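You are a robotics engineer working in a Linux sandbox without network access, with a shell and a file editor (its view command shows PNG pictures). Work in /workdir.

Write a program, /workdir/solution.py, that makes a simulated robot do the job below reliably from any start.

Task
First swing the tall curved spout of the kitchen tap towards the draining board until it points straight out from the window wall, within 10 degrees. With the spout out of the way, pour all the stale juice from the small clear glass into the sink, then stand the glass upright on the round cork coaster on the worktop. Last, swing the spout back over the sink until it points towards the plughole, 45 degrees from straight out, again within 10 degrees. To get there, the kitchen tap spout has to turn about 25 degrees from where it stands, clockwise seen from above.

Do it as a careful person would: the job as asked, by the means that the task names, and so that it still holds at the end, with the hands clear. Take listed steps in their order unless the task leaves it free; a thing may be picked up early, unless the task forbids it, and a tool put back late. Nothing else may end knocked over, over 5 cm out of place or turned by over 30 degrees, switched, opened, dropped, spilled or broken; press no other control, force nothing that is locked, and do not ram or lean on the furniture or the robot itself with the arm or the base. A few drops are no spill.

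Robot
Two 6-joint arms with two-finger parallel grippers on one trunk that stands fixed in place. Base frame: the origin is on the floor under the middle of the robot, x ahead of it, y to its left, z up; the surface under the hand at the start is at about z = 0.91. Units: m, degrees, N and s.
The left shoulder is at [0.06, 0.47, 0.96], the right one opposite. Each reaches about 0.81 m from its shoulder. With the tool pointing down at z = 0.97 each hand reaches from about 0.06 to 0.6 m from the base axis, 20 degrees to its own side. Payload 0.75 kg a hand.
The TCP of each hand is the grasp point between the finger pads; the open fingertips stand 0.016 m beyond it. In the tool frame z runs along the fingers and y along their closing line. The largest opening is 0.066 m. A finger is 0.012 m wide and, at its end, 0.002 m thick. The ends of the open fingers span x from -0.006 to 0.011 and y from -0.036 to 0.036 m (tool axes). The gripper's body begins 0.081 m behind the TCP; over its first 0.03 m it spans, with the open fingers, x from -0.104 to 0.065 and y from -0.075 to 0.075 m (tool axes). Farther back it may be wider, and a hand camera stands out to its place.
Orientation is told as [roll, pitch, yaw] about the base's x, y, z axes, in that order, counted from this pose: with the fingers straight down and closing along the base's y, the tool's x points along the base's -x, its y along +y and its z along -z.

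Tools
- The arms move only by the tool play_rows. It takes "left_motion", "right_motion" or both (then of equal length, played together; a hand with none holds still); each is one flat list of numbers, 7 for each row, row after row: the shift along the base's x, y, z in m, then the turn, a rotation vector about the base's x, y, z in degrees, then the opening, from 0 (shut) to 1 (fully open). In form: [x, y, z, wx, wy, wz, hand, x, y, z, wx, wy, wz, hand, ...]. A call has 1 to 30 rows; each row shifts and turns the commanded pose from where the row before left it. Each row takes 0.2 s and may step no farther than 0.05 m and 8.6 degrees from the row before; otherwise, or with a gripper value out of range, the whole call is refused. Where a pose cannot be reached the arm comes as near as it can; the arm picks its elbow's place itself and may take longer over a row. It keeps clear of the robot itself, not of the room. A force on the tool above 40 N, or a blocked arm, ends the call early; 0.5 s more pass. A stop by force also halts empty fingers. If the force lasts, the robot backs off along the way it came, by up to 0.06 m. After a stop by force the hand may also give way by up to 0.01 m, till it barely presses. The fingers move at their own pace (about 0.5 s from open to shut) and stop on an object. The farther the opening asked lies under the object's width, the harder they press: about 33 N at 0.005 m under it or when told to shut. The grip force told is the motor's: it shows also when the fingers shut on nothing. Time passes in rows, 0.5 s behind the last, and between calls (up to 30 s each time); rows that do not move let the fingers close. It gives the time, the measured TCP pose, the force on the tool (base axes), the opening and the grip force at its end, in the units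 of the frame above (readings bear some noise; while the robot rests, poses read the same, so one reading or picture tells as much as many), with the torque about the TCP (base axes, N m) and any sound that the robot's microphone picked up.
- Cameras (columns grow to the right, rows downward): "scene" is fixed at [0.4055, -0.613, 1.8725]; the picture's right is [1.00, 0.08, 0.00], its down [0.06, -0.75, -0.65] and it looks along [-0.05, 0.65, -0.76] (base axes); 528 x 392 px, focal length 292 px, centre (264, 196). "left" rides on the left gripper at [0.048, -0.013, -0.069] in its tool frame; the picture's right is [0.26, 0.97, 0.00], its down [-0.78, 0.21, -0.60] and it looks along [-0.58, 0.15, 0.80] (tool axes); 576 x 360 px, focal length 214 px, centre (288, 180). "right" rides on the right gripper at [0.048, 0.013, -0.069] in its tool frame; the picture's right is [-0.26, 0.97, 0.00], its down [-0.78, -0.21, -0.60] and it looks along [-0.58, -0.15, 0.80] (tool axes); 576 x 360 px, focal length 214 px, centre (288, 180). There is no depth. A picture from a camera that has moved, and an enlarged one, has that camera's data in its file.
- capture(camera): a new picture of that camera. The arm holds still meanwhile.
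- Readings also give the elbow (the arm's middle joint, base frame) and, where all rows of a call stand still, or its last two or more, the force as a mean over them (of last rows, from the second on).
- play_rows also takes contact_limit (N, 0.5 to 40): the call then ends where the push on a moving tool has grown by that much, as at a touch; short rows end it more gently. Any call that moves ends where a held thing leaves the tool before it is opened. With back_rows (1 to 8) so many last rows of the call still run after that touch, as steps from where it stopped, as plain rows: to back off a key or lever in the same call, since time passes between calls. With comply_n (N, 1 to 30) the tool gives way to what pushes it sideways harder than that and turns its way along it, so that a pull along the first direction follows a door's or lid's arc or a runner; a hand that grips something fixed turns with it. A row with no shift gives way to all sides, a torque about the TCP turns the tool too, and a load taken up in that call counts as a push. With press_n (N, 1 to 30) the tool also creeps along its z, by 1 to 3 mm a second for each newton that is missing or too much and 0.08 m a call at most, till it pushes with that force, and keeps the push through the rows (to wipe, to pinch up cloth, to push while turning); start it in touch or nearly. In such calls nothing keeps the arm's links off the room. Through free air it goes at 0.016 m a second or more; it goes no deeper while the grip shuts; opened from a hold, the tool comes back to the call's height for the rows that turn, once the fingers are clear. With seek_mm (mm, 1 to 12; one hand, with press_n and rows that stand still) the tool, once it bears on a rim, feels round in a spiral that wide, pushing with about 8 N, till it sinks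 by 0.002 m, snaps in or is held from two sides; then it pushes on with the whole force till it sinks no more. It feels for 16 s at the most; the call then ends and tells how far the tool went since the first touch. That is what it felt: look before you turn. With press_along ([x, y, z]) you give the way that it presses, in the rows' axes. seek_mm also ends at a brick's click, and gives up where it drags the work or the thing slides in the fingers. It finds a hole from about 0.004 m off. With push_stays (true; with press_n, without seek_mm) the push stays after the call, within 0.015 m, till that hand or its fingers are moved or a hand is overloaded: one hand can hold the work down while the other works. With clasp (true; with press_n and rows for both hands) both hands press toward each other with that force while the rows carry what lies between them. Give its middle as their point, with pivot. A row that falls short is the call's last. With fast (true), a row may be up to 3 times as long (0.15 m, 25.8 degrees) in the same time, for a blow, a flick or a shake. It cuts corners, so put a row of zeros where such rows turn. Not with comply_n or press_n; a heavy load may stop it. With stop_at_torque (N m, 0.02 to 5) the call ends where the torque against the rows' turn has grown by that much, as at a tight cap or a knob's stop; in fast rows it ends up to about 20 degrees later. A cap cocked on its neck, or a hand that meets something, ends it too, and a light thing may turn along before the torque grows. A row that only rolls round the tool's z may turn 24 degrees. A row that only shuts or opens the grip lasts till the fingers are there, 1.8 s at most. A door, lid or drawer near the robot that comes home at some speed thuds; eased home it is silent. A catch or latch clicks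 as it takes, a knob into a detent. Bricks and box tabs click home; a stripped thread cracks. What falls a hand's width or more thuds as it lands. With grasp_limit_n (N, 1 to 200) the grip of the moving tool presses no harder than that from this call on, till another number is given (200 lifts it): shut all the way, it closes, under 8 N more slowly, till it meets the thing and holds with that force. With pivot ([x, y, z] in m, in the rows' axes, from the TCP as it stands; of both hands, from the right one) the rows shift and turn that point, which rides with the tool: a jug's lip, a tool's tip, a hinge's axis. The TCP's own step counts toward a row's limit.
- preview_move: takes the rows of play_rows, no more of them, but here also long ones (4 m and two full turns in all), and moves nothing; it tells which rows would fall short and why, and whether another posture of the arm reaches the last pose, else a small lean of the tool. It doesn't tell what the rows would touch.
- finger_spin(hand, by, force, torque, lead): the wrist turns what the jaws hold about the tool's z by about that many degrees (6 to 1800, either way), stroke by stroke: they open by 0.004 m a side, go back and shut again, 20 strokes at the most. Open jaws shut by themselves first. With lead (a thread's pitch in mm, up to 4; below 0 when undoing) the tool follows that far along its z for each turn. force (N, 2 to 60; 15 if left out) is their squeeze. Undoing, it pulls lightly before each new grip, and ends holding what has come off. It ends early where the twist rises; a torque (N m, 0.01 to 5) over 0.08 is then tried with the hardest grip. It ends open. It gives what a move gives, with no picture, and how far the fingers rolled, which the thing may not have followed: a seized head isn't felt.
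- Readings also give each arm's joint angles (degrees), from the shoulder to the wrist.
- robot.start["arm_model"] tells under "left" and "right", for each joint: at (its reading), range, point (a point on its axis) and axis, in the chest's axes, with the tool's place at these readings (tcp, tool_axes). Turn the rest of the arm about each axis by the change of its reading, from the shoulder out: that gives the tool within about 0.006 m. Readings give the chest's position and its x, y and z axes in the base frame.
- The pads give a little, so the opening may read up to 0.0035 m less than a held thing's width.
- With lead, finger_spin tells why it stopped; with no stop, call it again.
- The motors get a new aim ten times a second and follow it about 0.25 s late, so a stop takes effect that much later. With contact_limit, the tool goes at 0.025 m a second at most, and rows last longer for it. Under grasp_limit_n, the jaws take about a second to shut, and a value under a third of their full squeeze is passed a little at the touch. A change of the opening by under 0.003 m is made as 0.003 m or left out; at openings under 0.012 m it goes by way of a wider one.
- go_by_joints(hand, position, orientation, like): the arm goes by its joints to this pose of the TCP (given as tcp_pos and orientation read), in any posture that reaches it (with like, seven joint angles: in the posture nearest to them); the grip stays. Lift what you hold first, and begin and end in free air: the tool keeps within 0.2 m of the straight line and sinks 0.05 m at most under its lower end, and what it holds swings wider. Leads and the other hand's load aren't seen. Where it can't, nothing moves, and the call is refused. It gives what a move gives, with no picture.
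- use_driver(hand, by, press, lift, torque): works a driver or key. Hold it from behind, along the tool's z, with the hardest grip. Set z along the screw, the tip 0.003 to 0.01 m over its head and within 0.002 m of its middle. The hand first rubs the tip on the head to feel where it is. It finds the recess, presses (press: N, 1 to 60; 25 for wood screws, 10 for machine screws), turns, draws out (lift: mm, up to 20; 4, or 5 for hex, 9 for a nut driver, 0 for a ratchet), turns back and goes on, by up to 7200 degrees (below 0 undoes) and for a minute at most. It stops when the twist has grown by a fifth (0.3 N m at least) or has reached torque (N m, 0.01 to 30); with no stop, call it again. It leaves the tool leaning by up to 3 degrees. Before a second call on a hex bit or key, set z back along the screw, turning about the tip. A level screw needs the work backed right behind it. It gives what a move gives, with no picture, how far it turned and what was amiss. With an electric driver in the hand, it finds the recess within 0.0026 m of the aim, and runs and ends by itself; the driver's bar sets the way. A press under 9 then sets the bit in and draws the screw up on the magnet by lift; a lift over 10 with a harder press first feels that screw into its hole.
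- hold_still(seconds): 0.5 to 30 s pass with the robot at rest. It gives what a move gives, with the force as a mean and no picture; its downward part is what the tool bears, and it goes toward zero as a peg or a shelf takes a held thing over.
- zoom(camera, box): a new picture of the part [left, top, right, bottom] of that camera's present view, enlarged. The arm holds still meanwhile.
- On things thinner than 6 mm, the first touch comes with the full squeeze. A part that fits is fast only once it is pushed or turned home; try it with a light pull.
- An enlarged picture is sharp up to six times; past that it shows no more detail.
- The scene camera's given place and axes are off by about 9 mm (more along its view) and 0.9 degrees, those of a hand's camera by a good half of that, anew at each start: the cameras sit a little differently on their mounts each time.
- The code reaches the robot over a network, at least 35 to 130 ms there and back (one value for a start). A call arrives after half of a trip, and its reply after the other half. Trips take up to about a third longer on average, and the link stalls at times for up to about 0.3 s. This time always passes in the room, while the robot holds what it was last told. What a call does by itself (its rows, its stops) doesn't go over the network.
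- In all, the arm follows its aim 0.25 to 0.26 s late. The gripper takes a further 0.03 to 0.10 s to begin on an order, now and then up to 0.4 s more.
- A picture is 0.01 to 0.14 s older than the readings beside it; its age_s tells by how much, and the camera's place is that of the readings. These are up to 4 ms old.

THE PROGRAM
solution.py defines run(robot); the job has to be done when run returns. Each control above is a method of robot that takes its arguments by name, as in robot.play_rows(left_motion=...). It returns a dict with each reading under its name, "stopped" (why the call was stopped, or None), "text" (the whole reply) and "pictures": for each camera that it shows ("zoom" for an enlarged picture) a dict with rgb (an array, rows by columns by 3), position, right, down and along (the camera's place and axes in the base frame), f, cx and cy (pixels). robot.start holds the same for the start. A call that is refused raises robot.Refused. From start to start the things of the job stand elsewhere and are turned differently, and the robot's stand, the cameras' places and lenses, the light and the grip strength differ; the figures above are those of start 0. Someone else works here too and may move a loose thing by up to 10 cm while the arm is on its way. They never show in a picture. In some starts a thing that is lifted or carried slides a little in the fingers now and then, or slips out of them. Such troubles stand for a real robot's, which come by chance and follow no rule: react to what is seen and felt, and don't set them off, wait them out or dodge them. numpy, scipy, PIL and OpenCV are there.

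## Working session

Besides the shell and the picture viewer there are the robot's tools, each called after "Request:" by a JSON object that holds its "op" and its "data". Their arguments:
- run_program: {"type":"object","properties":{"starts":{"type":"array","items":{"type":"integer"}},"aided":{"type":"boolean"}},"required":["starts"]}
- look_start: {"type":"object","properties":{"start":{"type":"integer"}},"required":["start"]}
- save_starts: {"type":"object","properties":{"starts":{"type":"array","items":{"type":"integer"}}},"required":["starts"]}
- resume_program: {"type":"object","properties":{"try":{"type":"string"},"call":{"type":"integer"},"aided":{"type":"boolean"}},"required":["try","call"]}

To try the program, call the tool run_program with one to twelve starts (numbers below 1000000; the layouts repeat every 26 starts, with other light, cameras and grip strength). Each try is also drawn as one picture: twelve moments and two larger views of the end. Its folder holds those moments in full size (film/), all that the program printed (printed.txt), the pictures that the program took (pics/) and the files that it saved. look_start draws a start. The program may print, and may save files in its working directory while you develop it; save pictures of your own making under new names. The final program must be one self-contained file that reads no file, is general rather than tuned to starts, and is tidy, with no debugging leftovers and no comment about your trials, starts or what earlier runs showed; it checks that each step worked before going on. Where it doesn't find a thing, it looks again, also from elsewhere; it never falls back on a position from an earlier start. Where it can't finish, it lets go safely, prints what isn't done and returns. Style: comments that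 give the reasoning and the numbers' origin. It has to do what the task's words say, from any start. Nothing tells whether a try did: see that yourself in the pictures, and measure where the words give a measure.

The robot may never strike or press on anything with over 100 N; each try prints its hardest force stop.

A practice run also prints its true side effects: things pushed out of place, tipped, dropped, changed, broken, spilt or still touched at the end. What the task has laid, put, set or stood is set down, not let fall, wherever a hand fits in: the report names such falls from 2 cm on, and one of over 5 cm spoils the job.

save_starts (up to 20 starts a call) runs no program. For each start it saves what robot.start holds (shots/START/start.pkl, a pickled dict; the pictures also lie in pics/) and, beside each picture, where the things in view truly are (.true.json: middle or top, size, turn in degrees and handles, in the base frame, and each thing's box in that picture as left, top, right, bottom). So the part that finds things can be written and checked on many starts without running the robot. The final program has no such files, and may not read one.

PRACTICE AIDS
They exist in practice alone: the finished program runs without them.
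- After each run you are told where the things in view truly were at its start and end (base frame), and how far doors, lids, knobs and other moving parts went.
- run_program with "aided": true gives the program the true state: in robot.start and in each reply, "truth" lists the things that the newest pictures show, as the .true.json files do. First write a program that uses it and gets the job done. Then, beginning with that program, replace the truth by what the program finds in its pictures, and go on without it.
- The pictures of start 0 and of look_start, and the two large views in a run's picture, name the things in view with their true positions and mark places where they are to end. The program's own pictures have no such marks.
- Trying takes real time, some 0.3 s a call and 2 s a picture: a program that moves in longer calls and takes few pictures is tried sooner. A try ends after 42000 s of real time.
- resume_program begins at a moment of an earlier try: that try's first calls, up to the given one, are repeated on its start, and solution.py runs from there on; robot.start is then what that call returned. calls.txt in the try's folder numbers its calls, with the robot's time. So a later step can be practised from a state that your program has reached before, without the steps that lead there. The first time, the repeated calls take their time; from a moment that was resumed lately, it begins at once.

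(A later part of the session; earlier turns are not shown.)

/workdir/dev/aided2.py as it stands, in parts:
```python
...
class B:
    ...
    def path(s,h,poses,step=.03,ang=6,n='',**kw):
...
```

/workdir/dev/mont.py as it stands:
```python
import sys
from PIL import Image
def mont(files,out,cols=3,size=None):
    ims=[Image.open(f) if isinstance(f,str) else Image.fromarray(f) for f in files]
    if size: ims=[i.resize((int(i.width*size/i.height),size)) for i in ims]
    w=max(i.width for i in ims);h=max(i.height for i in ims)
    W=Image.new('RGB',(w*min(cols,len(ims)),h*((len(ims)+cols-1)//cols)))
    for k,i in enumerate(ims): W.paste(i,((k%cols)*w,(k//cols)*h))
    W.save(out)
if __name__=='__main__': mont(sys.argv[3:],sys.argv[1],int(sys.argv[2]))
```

View /workdir/pics/a.png

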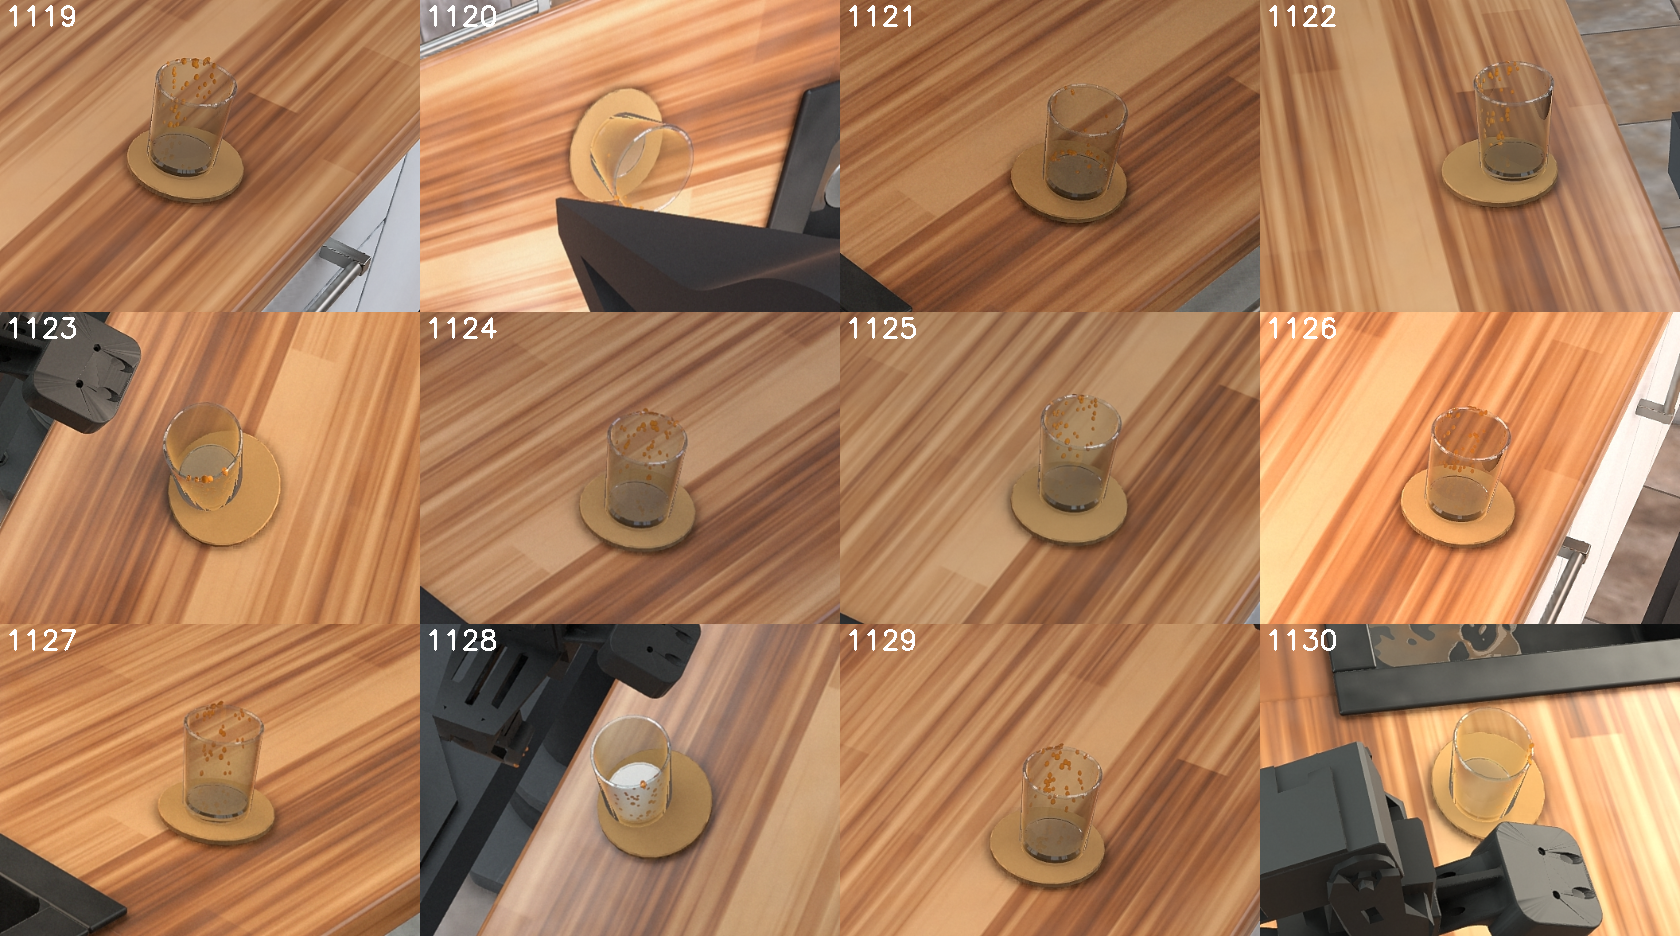

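View /workdir/runs/037_start1125/film.png

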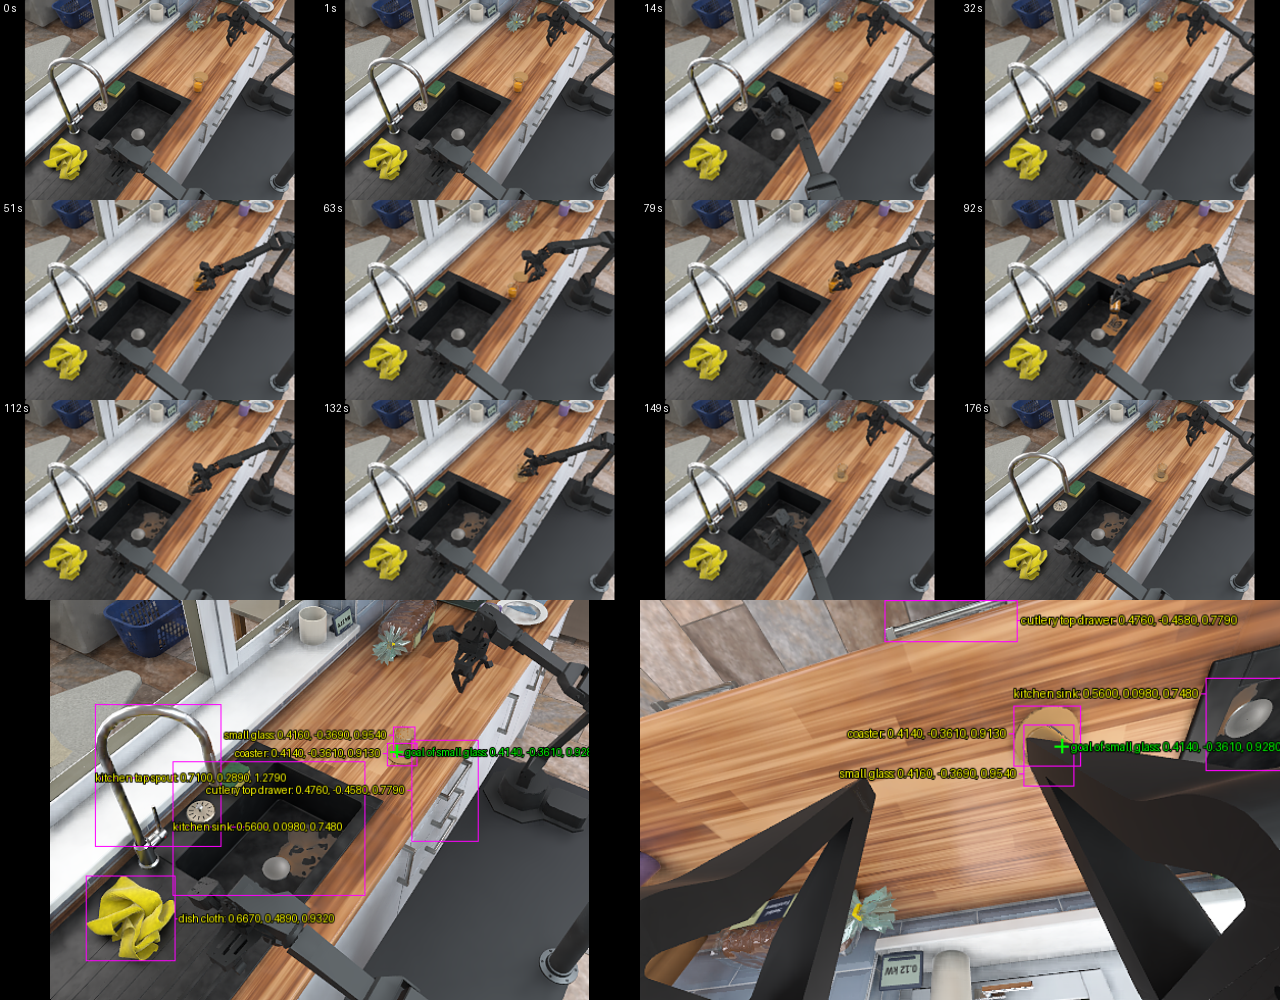

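Request:
{"op": "run_program", "data": {"starts": [1131,1132,1133,1134,1135,1136,1137,1138,1139,1140,1141,1142]}}

```text
start 1131: the program ran to its end; ended at 151 s after 93 calls; force stops 0; side effects: none; picture: runs/038_start1131/film.png
truly, at the start (base frame, m): kitchen tap spout middle [0.696, 0.309, 1.279], turned to 25.0 degrees (shut 0.0, open 60.0); small glass middle [0.308, -0.228, 0.948], turned 74.0 degrees; kitchen sink top [0.56, 0.098, 0.748], turned -90.0 degrees; coaster middle [0.451, -0.217, 0.913], turned 134.0 degrees; cutlery top drawer middle [0.476, -0.458, 0.779], slid to 0.0 (shut 0.0, open 0.42); dish cloth middle [0.667, 0.489, 0.932], its own corners [[0.576, 0.519, 0.918], [0.657, 0.452, 0.918], [0.791, 0.464, 0.918], [0.705, 0.522, 0.957]], 28% lying open
truly, at the end (base frame, m): kitchen tap spout middle [0.71, 0.288, 1.279], turned to 42.9 degrees (shut 0.0, open 60.0); small glass middle [0.455, -0.218, 0.954], turned 62.0 degrees; kitchen sink top [0.56, 0.098, 0.748], turned -90.0 degrees; coaster middle [0.451, -0.217, 0.913], turned 134.0 degrees; cutlery top drawer middle [0.476, -0.458, 0.779], slid to 0.0 (shut 0.0, open 0.42); dish cloth middle [0.667, 0.489, 0.932], its own corners [[0.576, 0.519, 0.918], [0.657, 0.452, 0.918], [0.791, 0.464, 0.918], [0.705, 0.522, 0.957]], 28% lying open
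truly, parts that move: kitchen tap spout turns from 0 (shut) to 60 (open) degrees: 25 at the start, 3.6 to 42.9 on the way, 42.9 at the end; cutlery top drawer slides from 0 (shut) to 420 (open) mm: 0 at the start, 0 to 0 on the way, 0 at the end; kitchen tap lever turns from 0 (shut) to 40 (open) degrees: 0 at the start, 0 to 0 on the way, 0 at the end; cutlery second drawer slides from 0 (shut) to 420 (open) mm: 0 at the start, 0 to 0 on the way, 0 at the end
Done: the juice is poured out, the glass is on the coaster and the spout is back over the sink.

start 1132: the program ran to its end; ended at 154 s after 93 calls; force stops 0; side effects: none; picture: runs/038_start1132/film.png
truly, at the start (base frame, m): kitchen tap spout middle [0.696, 0.309, 1.279], turned to 25.0 degrees (shut 0.0, open 60.0); small glass middle [0.317, -0.207, 0.948], turned -19.0 degrees; kitchen sink top [0.56, 0.098, 0.748], turned -90.0 degrees; coaster middle [0.399, -0.321, 0.913], turned -164.0 degrees; cutlery top drawer middle [0.476, -0.458, 0.779], slid to 0.0 (shut 0.0, open 0.42); dish cloth middle [0.667, 0.489, 0.932], its own corners [[0.576, 0.519, 0.918], [0.657, 0.452, 0.918], [0.791, 0.464, 0.918], [0.705, 0.522, 0.957]], 28% lying open
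truly, at the end (base frame, m): kitchen tap spout middle [0.71, 0.288, 1.279], turned to 42.6 degrees (shut 0.0, open 60.0); small glass middle [0.399, -0.322, 0.954], turned -42.0 degrees; kitchen sink top [0.56, 0.098, 0.748], turned -90.0 degrees; coaster middle [0.399, -0.321, 0.913], turned -164.0 degrees; cutlery top drawer middle [0.476, -0.458, 0.779], slid to 0.0 (shut 0.0, open 0.42); dish cloth middle [0.667, 0.489, 0.932], its own corners [[0.576, 0.519, 0.918], [0.657, 0.452, 0.918], [0.791, 0.464, 0.918], [0.705, 0.522, 0.957]], 28% lying open
truly, parts that move: kitchen tap spout turns from 0 (shut) to 60 (open) degrees: 25 at the start, 3.3 to 42.6 on the way, 42.6 at the end; cutlery top drawer slides from 0 (shut) to 420 (open) mm: 0 at the start, 0 to 0 on the way, 0 at the end; kitchen tap lever turns from 0 (shut) to 40 (open) degrees: 0 at the start, 0 to 0 on the way, 0 at the end
Done: the juice is poured out, the glass is on the coaster and the spout is back over the sink.

start 1133: the program ran to its end; ended at 159 s after 95 calls; force stops 0; side effects: none; picture: runs/038_start1133/film.png
truly, at the start (base frame, m): kitchen tap spout middle [0.696, 0.309, 1.279], turned to 25.0 degrees (shut 0.0, open 60.0); small glass middle [0.281, -0.118, 0.948], turned 0.0 degrees; kitchen sink top [0.56, 0.098, 0.748], turned -90.0 degrees; coaster middle [0.419, -0.368, 0.913], turned 163.0 degrees; cutlery top drawer middle [0.476, -0.458, 0.779], slid to 0.0 (shut 0.0, open 0.42); dish cloth middle [0.667, 0.489, 0.932], its own corners [[0.576, 0.519, 0.918], [0.657, 0.452, 0.918], [0.791, 0.464, 0.918], [0.705, 0.522, 0.957]], 28% lying open
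truly, at the end (base frame, m): kitchen tap spout middle [0.71, 0.288, 1.279], turned to 42.6 degrees (shut 0.0, open 60.0); small glass middle [0.414, -0.369, 0.954], turned -44.0 degrees; kitchen sink top [0.56, 0.098, 0.748], turned -90.0 degrees; coaster middle [0.419, -0.368, 0.913], turned 163.0 degrees; cutlery top drawer middle [0.476, -0.458, 0.779], slid to 0.0 (shut 0.0, open 0.42); dish cloth middle [0.667, 0.489, 0.932], its own corners [[0.576, 0.519, 0.918], [0.657, 0.452, 0.918], [0.791, 0.464, 0.918], [0.705, 0.522, 0.957]], 28% lying open
truly, parts that move: kitchen tap spout turns from 0 (shut) to 60 (open) degrees: 25 at the start, 3.4 to 42.6 on the way, 42.6 at the end; cutlery top drawer slides from 0 (shut) to 420 (open) mm: 0 at the start, 0 to 0 on the way, 0 at the end; kitchen tap lever turns from 0 (shut) to 40 (open) degrees: 0 at the start, 0 to 0 on the way, 0 at the end
Done: the juice is poured out, the glass is on the coaster and the spout is back over the sink.

start 1134: the program ran to its end; ended at 152 s after 98 calls; force stops 0; side effects: none; picture: runs/038_start1134/film.png
truly, at the start (base frame, m): kitchen tap spout middle [0.696, 0.309, 1.279], turned to 25.0 degrees (shut 0.0, open 60.0); small glass middle [0.286, -0.01, 0.948], turned 128.0 degrees; kitchen sink top [0.56, 0.098, 0.748], turned -90.0 degrees; coaster middle [0.485, -0.211, 0.913], turned -80.0 degrees; cutlery top drawer middle [0.476, -0.458, 0.779], slid to 0.0 (shut 0.0, open 0.42); dish cloth middle [0.667, 0.489, 0.932], its own corners [[0.576, 0.519, 0.918], [0.657, 0.452, 0.918], [0.791, 0.464, 0.918], [0.705, 0.522, 0.957]], 28% lying open
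truly, at the end (base frame, m): kitchen tap spout middle [0.712, 0.286, 1.279], turned to 44.6 degrees (shut 0.0, open 60.0); small glass middle [0.476, -0.22, 0.954], turned 99.0 degrees; kitchen sink top [0.56, 0.098, 0.748], turned -90.0 degrees; coaster middle [0.485, -0.211, 0.913], turned -80.0 degrees; cutlery top drawer middle [0.476, -0.458, 0.779], slid to 0.0 (shut 0.0, open 0.42); dish cloth middle [0.667, 0.489, 0.932], its own corners [[0.576, 0.519, 0.918], [0.657, 0.452, 0.918], [0.791, 0.464, 0.918], [0.705, 0.522, 0.957]], 28% lying open
truly, parts that move: kitchen tap spout turns from 0 (shut) to 60 (open) degrees: 25 at the start, 3.7 to 44.6 on the way, 44.6 at the end; cutlery top drawer slides from 0 (shut) to 420 (open) mm: 0 at the start, 0 to 0 on the way, 0 at the end; kitchen tap lever turns from 0 (shut) to 40 (open) degrees: 0 at the start, 0 to 0 on the way, 0 at the end; sink cupboard door turns from 0 (shut) to 98 (open) degrees: 0 at the start, 0 to 0 on the way, 0 at the end
Done: the juice is poured out, the glass is on the coaster and the spout is back over the sink.

start 1135: the program ran to its end; ended at 152 s after 93 calls; force stops 0; side effects: none; picture: runs/038_start1135/film.png
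truly, at the start (base frame, m): kitchen tap spout middle [0.696, 0.309, 1.279], turned to 25.0 degrees (shut 0.0, open 60.0); small glass middle [0.29, -0.104, 0.948], turned -84.0 degrees; kitchen sink top [0.56, 0.098, 0.748], turned -90.0 degrees; coaster middle [0.432, -0.285, 0.913], turned 148.0 degrees; cutlery top drawer middle [0.476, -0.458, 0.779], slid to 0.0 (shut 0.0, open 0.42); dish cloth middle [0.667, 0.489, 0.932], its own corners [[0.576, 0.519, 0.918], [0.657, 0.452, 0.918], [0.791, 0.464, 0.918], [0.705, 0.522, 0.957]], 28% lying open
truly, at the end (base frame, m): kitchen tap spout middle [0.711, 0.287, 1.279], turned to 43.5 degrees (shut 0.0, open 60.0); small glass middle [0.434, -0.285, 0.954], turned -128.0 degrees; kitchen sink top [0.56, 0.098, 0.748], turned -90.0 degrees; coaster middle [0.432, -0.285, 0.913], turned 148.0 degrees; cutlery top drawer middle [0.476, -0.458, 0.779], slid to 0.0 (shut 0.0, open 0.42); dish cloth middle [0.667, 0.489, 0.932], its own corners [[0.576, 0.519, 0.918], [0.657, 0.452, 0.918], [0.791, 0.464, 0.918], [0.705, 0.522, 0.957]], 28% lying open
truly, parts that move: kitchen tap spout turns from 0 (shut) to 60 (open) degrees: 25 at the start, 3.4 to 43.5 on the way, 43.5 at the end; cutlery top drawer slides from 0 (shut) to 420 (open) mm: 0 at the start, 0 to 0 on the way, 0 at the end; kitchen tap lever turns from 0 (shut) to 40 (open) degrees: 0 at the start, 0 to 0 on the way, 0 at the end; cutlery second drawer slides from 0 (shut) to 420 (open) mm: 0 at the start, 0 to 0 on the way, 0 at the end
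Done: the juice is poured out, the glass is on the coaster and the spout is back over the sink.

start 1136: the program ran to its end; ended at 154 s after 98 calls; force stops 0; side effects: none; picture: runs/038_start1136/film.png
truly, at the start (base frame, m): kitchen tap spout middle [0.696, 0.309, 1.279], turned to 25.0 degrees (shut 0.0, open 60.0); small glass middle [0.344, -0.235, 0.948], turned 128.0 degrees; kitchen sink top [0.56, 0.098, 0.748], turned -90.0 degrees; coaster middle [0.503, -0.274, 0.913], turned -66.0 degrees; cutlery top drawer middle [0.476, -0.458, 0.779], slid to 0.0 (shut 0.0, open 0.42); dish cloth middle [0.667, 0.489, 0.932], its own corners [[0.576, 0.519, 0.918], [0.657, 0.452, 0.918], [0.791, 0.464, 0.918], [0.705, 0.522, 0.957]], 28% lying open
truly, at the end (base frame, m): kitchen tap spout middle [0.711, 0.288, 1.279], turned to 43.0 degrees (shut 0.0, open 60.0); small glass middle [0.497, -0.283, 0.954], turned 110.0 degrees; kitchen sink top [0.56, 0.098, 0.748], turned -90.0 degrees; coaster middle [0.503, -0.274, 0.913], turned -66.0 degrees; cutlery top drawer middle [0.476, -0.458, 0.779], slid to 0.0 (shut 0.0, open 0.42); dish cloth middle [0.667, 0.489, 0.932], its own corners [[0.576, 0.519, 0.918], [0.657, 0.452, 0.918], [0.791, 0.464, 0.918], [0.705, 0.522, 0.957]], 28% lying open
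truly, parts that move: kitchen tap spout turns from 0 (shut) to 60 (open) degrees: 25 at the start, 1.9 to 43 on the way, 43 at the end; cutlery top drawer slides from 0 (shut) to 420 (open) mm: 0 at the start, 0 to 0 on the way, 0 at the end; kitchen tap lever turns from 0 (shut) to 40 (open) degrees: 0 at the start, 0 to 0 on the way, 0 at the end; cutlery second drawer slides from 0 (shut) to 420 (open) mm: 0 at the start, 0 to 0 on the way, 0 at the end
Done: the juice is poured out, the glass is on the coaster and the spout is back over the sink.

start 1137: the program ran to its end; ended at 155 s after 96 calls; force stops 0; side effects: none; picture: runs/038_start1137/film.png
truly, at the start (base frame, m): kitchen tap spout middle [0.696, 0.309, 1.279], turned to 25.0 degrees (shut 0.0, open 60.0); small glass middle [0.38, -0.194, 0.948], turned 117.0 degrees; kitchen sink top [0.56, 0.098, 0.748], turned -90.0 degrees; coaster middle [0.386, -0.371, 0.913], turned 10.0 degrees; cutlery top drawer middle [0.476, -0.458, 0.779], slid to 0.0 (shut 0.0, open 0.42); dish cloth middle [0.667, 0.489, 0.932], its own corners [[0.576, 0.519, 0.918], [0.657, 0.452, 0.918], [0.791, 0.464, 0.918], [0.705, 0.522, 0.957]], 28% lying open
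truly, at the end (base frame, m): kitchen tap spout middle [0.711, 0.287, 1.279], turned to 43.2 degrees (shut 0.0, open 60.0); small glass middle [0.385, -0.369, 0.954], turned 91.0 degrees; kitchen sink top [0.56, 0.098, 0.748], turned -90.0 degrees; coaster middle [0.386, -0.371, 0.913], turned 10.0 degrees; cutlery top drawer middle [0.476, -0.458, 0.779], slid to 0.0 (shut 0.0, open 0.42); dish cloth middle [0.667, 0.489, 0.932], its own corners [[0.576, 0.519, 0.918], [0.657, 0.452, 0.918], [0.791, 0.464, 0.918], [0.705, 0.522, 0.957]], 28% lying open
truly, parts that move: kitchen tap spout turns from 0 (shut) to 60 (open) degrees: 25 at the start, 3.5 to 43.2 on the way, 43.2 at the end; cutlery top drawer slides from 0 (shut) to 420 (open) mm: 0 at the start, 0 to 0 on the way, 0 at the end; kitchen tap lever turns from 0 (shut) to 40 (open) degrees: 0 at the start, 0 to 0 on the way, 0 at the end; cutlery second drawer slides from 0 (shut) to 420 (open) mm: 0 at the start, 0 to 0 on the way, 0 at the end
Done: the juice is poured out, the glass is on the coaster and the spout is back over the sink.

start 1138: the program ran to its end; ended at 151 s after 94 calls; force stops 0; side effects: none; picture: runs/038_start1138/film.png
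truly, at the start (base frame, m): kitchen tap spout middle [0.696, 0.309, 1.279], turned to 25.0 degrees (shut 0.0, open 60.0); small glass middle [0.313, -0.245, 0.948], turned -83.0 degrees; kitchen sink top [0.56, 0.098, 0.748], turned -90.0 degrees; coaster middle [0.434, -0.31, 0.913], turned 130.0 degrees; cutlery top drawer middle [0.476, -0.458, 0.779], slid to 0.0 (shut 0.0, open 0.42); dish cloth middle [0.667, 0.489, 0.932], its own corners [[0.576, 0.519, 0.918], [0.657, 0.452, 0.918], [0.791, 0.464, 0.918], [0.705, 0.522, 0.957]], 28% lying open
truly, at the end (base frame, m): kitchen tap spout middle [0.711, 0.287, 1.279], turned to 43.5 degrees (shut 0.0, open 60.0); small glass middle [0.42, -0.307, 0.954], turned -97.0 degrees; kitchen sink top [0.56, 0.098, 0.748], turned -90.0 degrees; coaster middle [0.434, -0.31, 0.913], turned 130.0 degrees; cutlery top drawer middle [0.476, -0.458, 0.779], slid to 0.0 (shut 0.0, open 0.42); dish cloth middle [0.667, 0.489, 0.932], its own corners [[0.576, 0.519, 0.918], [0.657, 0.452, 0.918], [0.791, 0.464, 0.918], [0.705, 0.522, 0.957]], 28% lying open
truly, parts that move: kitchen tap spout turns from 0 (shut) to 60 (open) degrees: 25 at the start, 3.7 to 43.5 on the way, 43.5 at the end; cutlery top drawer slides from 0 (shut) to 420 (open) mm: 0 at the start, 0 to 0 on the way, 0 at the end; kitchen tap lever turns from 0 (shut) to 40 (open) degrees: 0 at the start, 0 to 0 on the way, 0 at the end
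Done: the juice is poured out, the glass is on the coaster and the spout is back over the sink.

start 1139: the program ran to its end; ended at 148 s after 90 calls; force stops 0; side effects: none; picture: runs/038_start1139/film.png
truly, at the start (base frame, m): kitchen tap spout middle [0.696, 0.309, 1.279], turned to 25.0 degrees (shut 0.0, open 60.0); small glass middle [0.298, -0.152, 0.948], turned 81.0 degrees; kitchen sink top [0.56, 0.098, 0.748], turned -90.0 degrees; coaster middle [0.483, -0.236, 0.913], turned 33.0 degrees; cutlery top drawer middle [0.476, -0.458, 0.779], slid to 0.0 (shut 0.0, open 0.42); dish cloth middle [0.667, 0.489, 0.932], its own corners [[0.576, 0.519, 0.918], [0.657, 0.452, 0.918], [0.791, 0.464, 0.918], [0.705, 0.522, 0.957]], 28% lying open
truly, at the end (base frame, m): kitchen tap spout middle [0.712, 0.286, 1.279], turned to 44.8 degrees (shut 0.0, open 60.0); small glass middle [0.484, -0.239, 0.954], turned 55.0 degrees; kitchen sink top [0.56, 0.098, 0.748], turned -90.0 degrees; coaster middle [0.483, -0.236, 0.913], turned 33.0 degrees; cutlery top drawer middle [0.476, -0.458, 0.779], slid to 0.0 (shut 0.0, open 0.42); dish cloth middle [0.667, 0.489, 0.932], its own corners [[0.576, 0.519, 0.918], [0.657, 0.452, 0.918], [0.791, 0.464, 0.918], [0.705, 0.522, 0.957]], 28% lying open
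truly, parts that move: kitchen tap spout turns from 0 (shut) to 60 (open) degrees: 25 at the start, 3.5 to 44.8 on the way, 44.8 at the end; cutlery top drawer slides from 0 (shut) to 420 (open) mm: 0 at the start, 0 to 0 on the way, 0 at the end; kitchen tap lever turns from 0 (shut) to 40 (open) degrees: 0 at the start, 0 to 0 on the way, 0 at the end; cutlery second drawer slides from 0 (shut) to 420 (open) mm: 0 at the start, 0 to 0 on the way, 0 at the end
Done: the juice is poured out, the glass is on the coaster and the spout is back over the sink.

start 1140: the program ran to its end; ended at 154 s after 100 calls; force stops 0; side effects: none; picture: runs/038_start1140/film.png
truly, at the start (base frame, m): kitchen tap spout middle [0.696, 0.309, 1.279], turned to 25.0 degrees (shut 0.0, open 60.0); small glass middle [0.325, -0.08, 0.948], turned -173.0 degrees; kitchen sink top [0.56, 0.098, 0.748], turned -90.0 degrees; coaster middle [0.5, -0.36, 0.913], turned 121.0 degrees; cutlery top drawer middle [0.476, -0.458, 0.779], slid to 0.0 (shut 0.0, open 0.42); dish cloth middle [0.667, 0.489, 0.932], its own corners [[0.576, 0.519, 0.918], [0.657, 0.452, 0.918], [0.791, 0.464, 0.918], [0.705, 0.522, 0.957]], 28% lying open
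truly, at the end (base frame, m): kitchen tap spout middle [0.71, 0.288, 1.279], turned to 42.7 degrees (shut 0.0, open 60.0); small glass middle [0.501, -0.359, 0.954], turned 145.0 degrees; kitchen sink top [0.56, 0.098, 0.748], turned -90.0 degrees; coaster middle [0.5, -0.36, 0.913], turned 121.0 degrees; cutlery top drawer middle [0.476, -0.458, 0.779], slid to 0.0 (shut 0.0, open 0.42); dish cloth middle [0.667, 0.489, 0.932], its own corners [[0.576, 0.519, 0.918], [0.657, 0.452, 0.918], [0.791, 0.464, 0.918], [0.705, 0.522, 0.957]], 28% lying open
truly, parts that move: kitchen tap spout turns from 0 (shut) to 60 (open) degrees: 25 at the start, 1.2 to 42.7 on the way, 42.7 at the end; cutlery top drawer slides from 0 (shut) to 420 (open) mm: 0 at the start, 0 to 0 on the way, 0 at the end; kitchen tap lever turns from 0 (shut) to 40 (open) degrees: 0 at the start, 0 to 0 on the way, 0 at the end; cutlery second drawer slides from 0 (shut) to 420 (open) mm: 0 at the start, 0 to 0 on the way, 0 at the end
Done: the juice is poured out, the glass is on the coaster and the spout is back over the sink.

start 1141: the program ran to its end; ended at 156 s after 96 calls; force stops 0; side effects: none; picture: runs/038_start1141/film.png
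truly, at the start (base frame, m): kitchen tap spout middle [0.696, 0.309, 1.279], turned to 25.0 degrees (shut 0.0, open 60.0); small glass middle [0.315, -0.218, 0.948], turned -125.0 degrees; kitchen sink top [0.56, 0.098, 0.748], turned -90.0 degrees; coaster middle [0.414, -0.237, 0.913], turned -18.0 degrees; cutlery top drawer middle [0.476, -0.458, 0.779], slid to 0.0 (shut 0.0, open 0.42); dish cloth middle [0.667, 0.489, 0.932], its own corners [[0.576, 0.519, 0.918], [0.657, 0.452, 0.918], [0.791, 0.464, 0.918], [0.705, 0.522, 0.957]], 28% lying open
truly, at the end (base frame, m): kitchen tap spout middle [0.71, 0.288, 1.279], turned to 42.9 degrees (shut 0.0, open 60.0); small glass middle [0.408, -0.239, 0.954], turned -125.0 degrees; kitchen sink top [0.56, 0.098, 0.748], turned -90.0 degrees; coaster middle [0.414, -0.237, 0.913], turned -18.0 degrees; cutlery top drawer middle [0.476, -0.458, 0.779], slid to 0.0 (shut 0.0, open 0.42); dish cloth middle [0.667, 0.489, 0.932], its own corners [[0.576, 0.519, 0.918], [0.657, 0.452, 0.918], [0.791, 0.464, 0.918], [0.705, 0.522, 0.957]], 28% lying open
truly, parts that move: kitchen tap spout turns from 0 (shut) to 60 (open) degrees: 25 at the start, 1.2 to 42.9 on the way, 42.9 at the end; cutlery top drawer slides from 0 (shut) to 420 (open) mm: 0 at the start, 0 to 0 on the way, 0 at the end; kitchen tap lever turns from 0 (shut) to 40 (open) degrees: 0 at the start, 0 to 0 on the way, 0 at the end; cutlery second drawer slides from 0 (shut) to 420 (open) mm: 0 at the start, 0 to 0 on the way, 0 at the end
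Done: the juice is poured out, the glass is on the coaster and the spout is back over the sink.

start 1142: the program ran to its end; ended at 158 s after 95 calls; force stops 0; side effects: none; picture: runs/038_start1142/film.png
truly, at the start (base frame, m): kitchen tap spout middle [0.696, 0.309, 1.279], turned to 25.0 degrees (shut 0.0, open 60.0); small glass middle [0.303, -0.205, 0.948], turned -42.0 degrees; kitchen sink top [0.56, 0.098, 0.748], turned -90.0 degrees; coaster middle [0.368, -0.398, 0.913], turned 25.0 degrees; cutlery top drawer middle [0.476, -0.458, 0.779], slid to 0.0 (shut 0.0, open 0.42); dish cloth middle [0.667, 0.489, 0.932], its own corners [[0.576, 0.519, 0.918], [0.657, 0.452, 0.918], [0.791, 0.464, 0.918], [0.705, 0.522, 0.957]], 28% lying open
truly, at the end (base frame, m): kitchen tap spout middle [0.711, 0.287, 1.279], turned to 43.5 degrees (shut 0.0, open 60.0); small glass middle [0.366, -0.399, 0.954], turned -76.0 degrees; kitchen sink top [0.56, 0.098, 0.748], turned -90.0 degrees; coaster middle [0.368, -0.398, 0.913], turned 25.0 degrees; cutlery top drawer middle [0.476, -0.458, 0.779], slid to 0.0 (shut 0.0, open 0.42); dish cloth middle [0.667, 0.489, 0.932], its own corners [[0.576, 0.519, 0.918], [0.657, 0.452, 0.918], [0.791, 0.464, 0.918], [0.705, 0.522, 0.957]], 28% lying open
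truly, parts that move: kitchen tap spout turns from 0 (shut) to 60 (open) degrees: 25 at the start, 3.7 to 43.5 on the way, 43.5 at the end; cutlery top drawer slides from 0 (shut) to 420 (open) mm: 0 at the start, 0 to 0 on the way, 0 at the end; kitchen tap lever turns from 0 (shut) to 40 (open) degrees: 0 at the start, 0 to 0 on the way, 0 at the end
Done: the juice is poured out, the glass is on the coaster and the spout is back over the sink.
```

```bash
cd /workdir && python - <<'EOF'
import glob,cv2,sys
sys.path.insert(0,'dev')
from mont import mont
ims=[]
for r in sorted(glob.glob('runs/038_*')):
    z=sorted(glob.glob(r+'/pics/*_zoom.png'))
    im=cv2.imread(z[-3])[...,::-1].copy(); im=cv2.resize(im,(420,312))
    cv2.putText(im,r[-4:],(5,25),0,0.9,(255,255,255),2); ims.append(im)
mont(ims,'pics/a.png',4)
EOF
md5sum solution.py dev/main.py runs/036_start1107/solution.py runs/038_start1142/solution.py; grep -nE "open\(|pickle|truth|imwrite|import " solution.py; grep -niE "start [0-9]|trial|\btry [0-9]|earlier run" solution.py; grep -h -i slip runs/03[678]_*/printed.txt
```

```text
01ada4e2943711062e0c0fcb19a28f5f  solution.py
01ada4e2943711062e0c0fcb19a28f5f  dev/main.py
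01ada4e2943711062e0c0fcb19a28f5f  runs/036_start1107/solution.py
01ada4e2943711062e0c0fcb19a28f5f  runs/038_start1142/solution.py
9:import itertools
11:import cv2
12:import numpy as np
13:from scipy.spatial.transform import Rotation
The glass slipped; juice may be spilt.
```

View /workdir/pics/a.png

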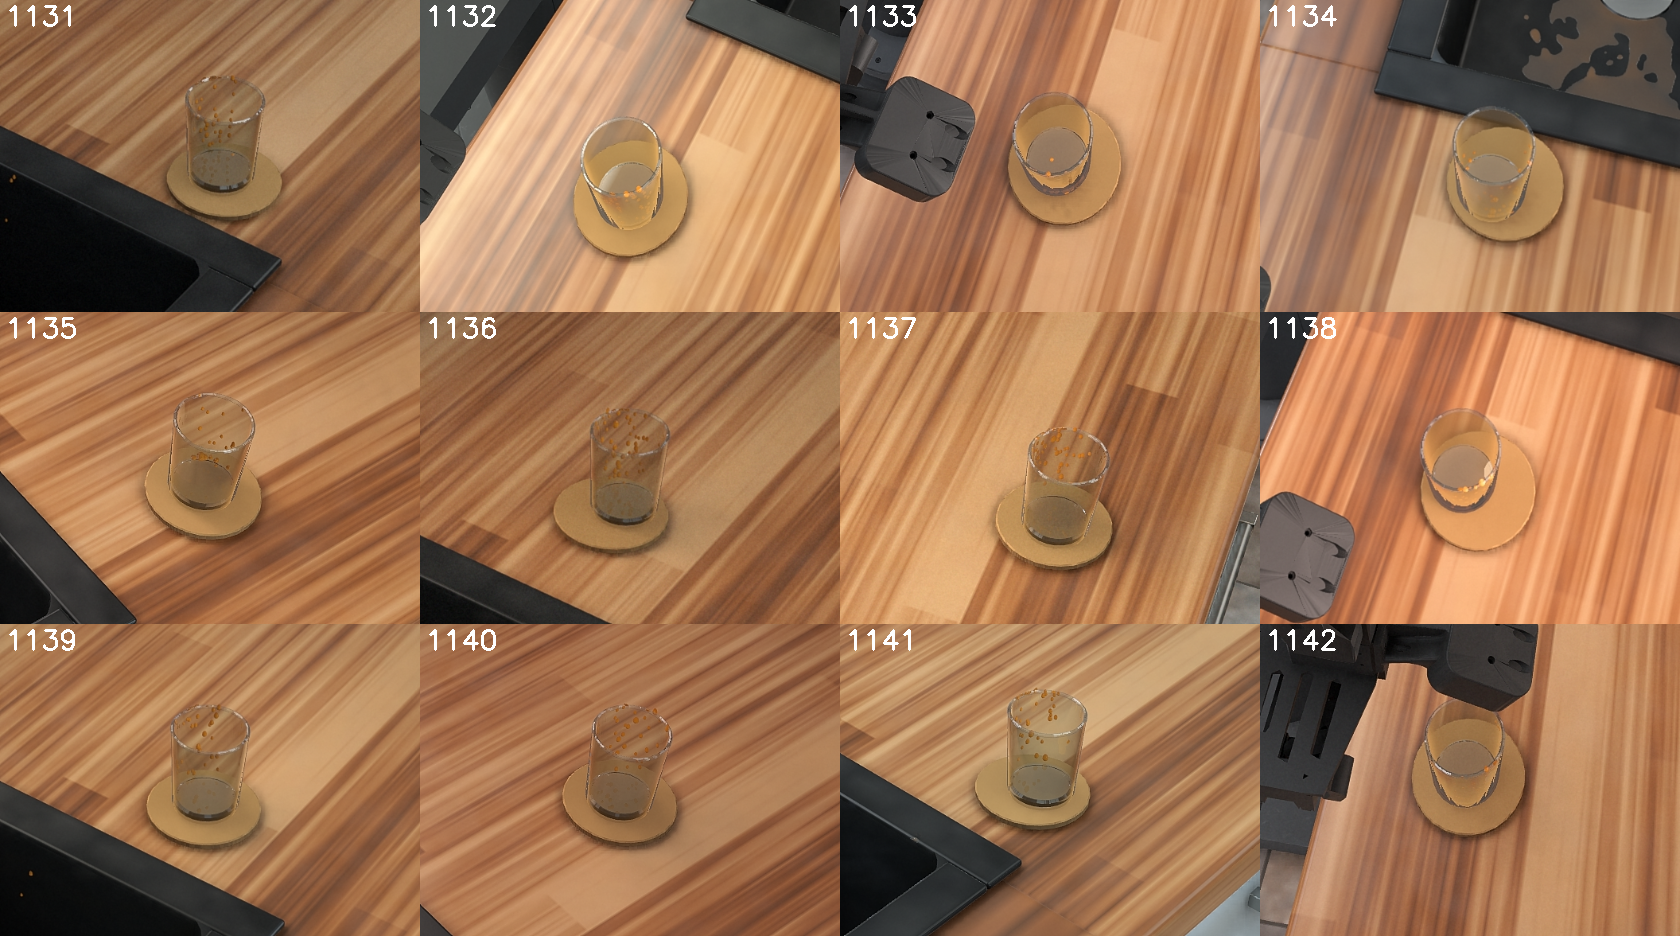

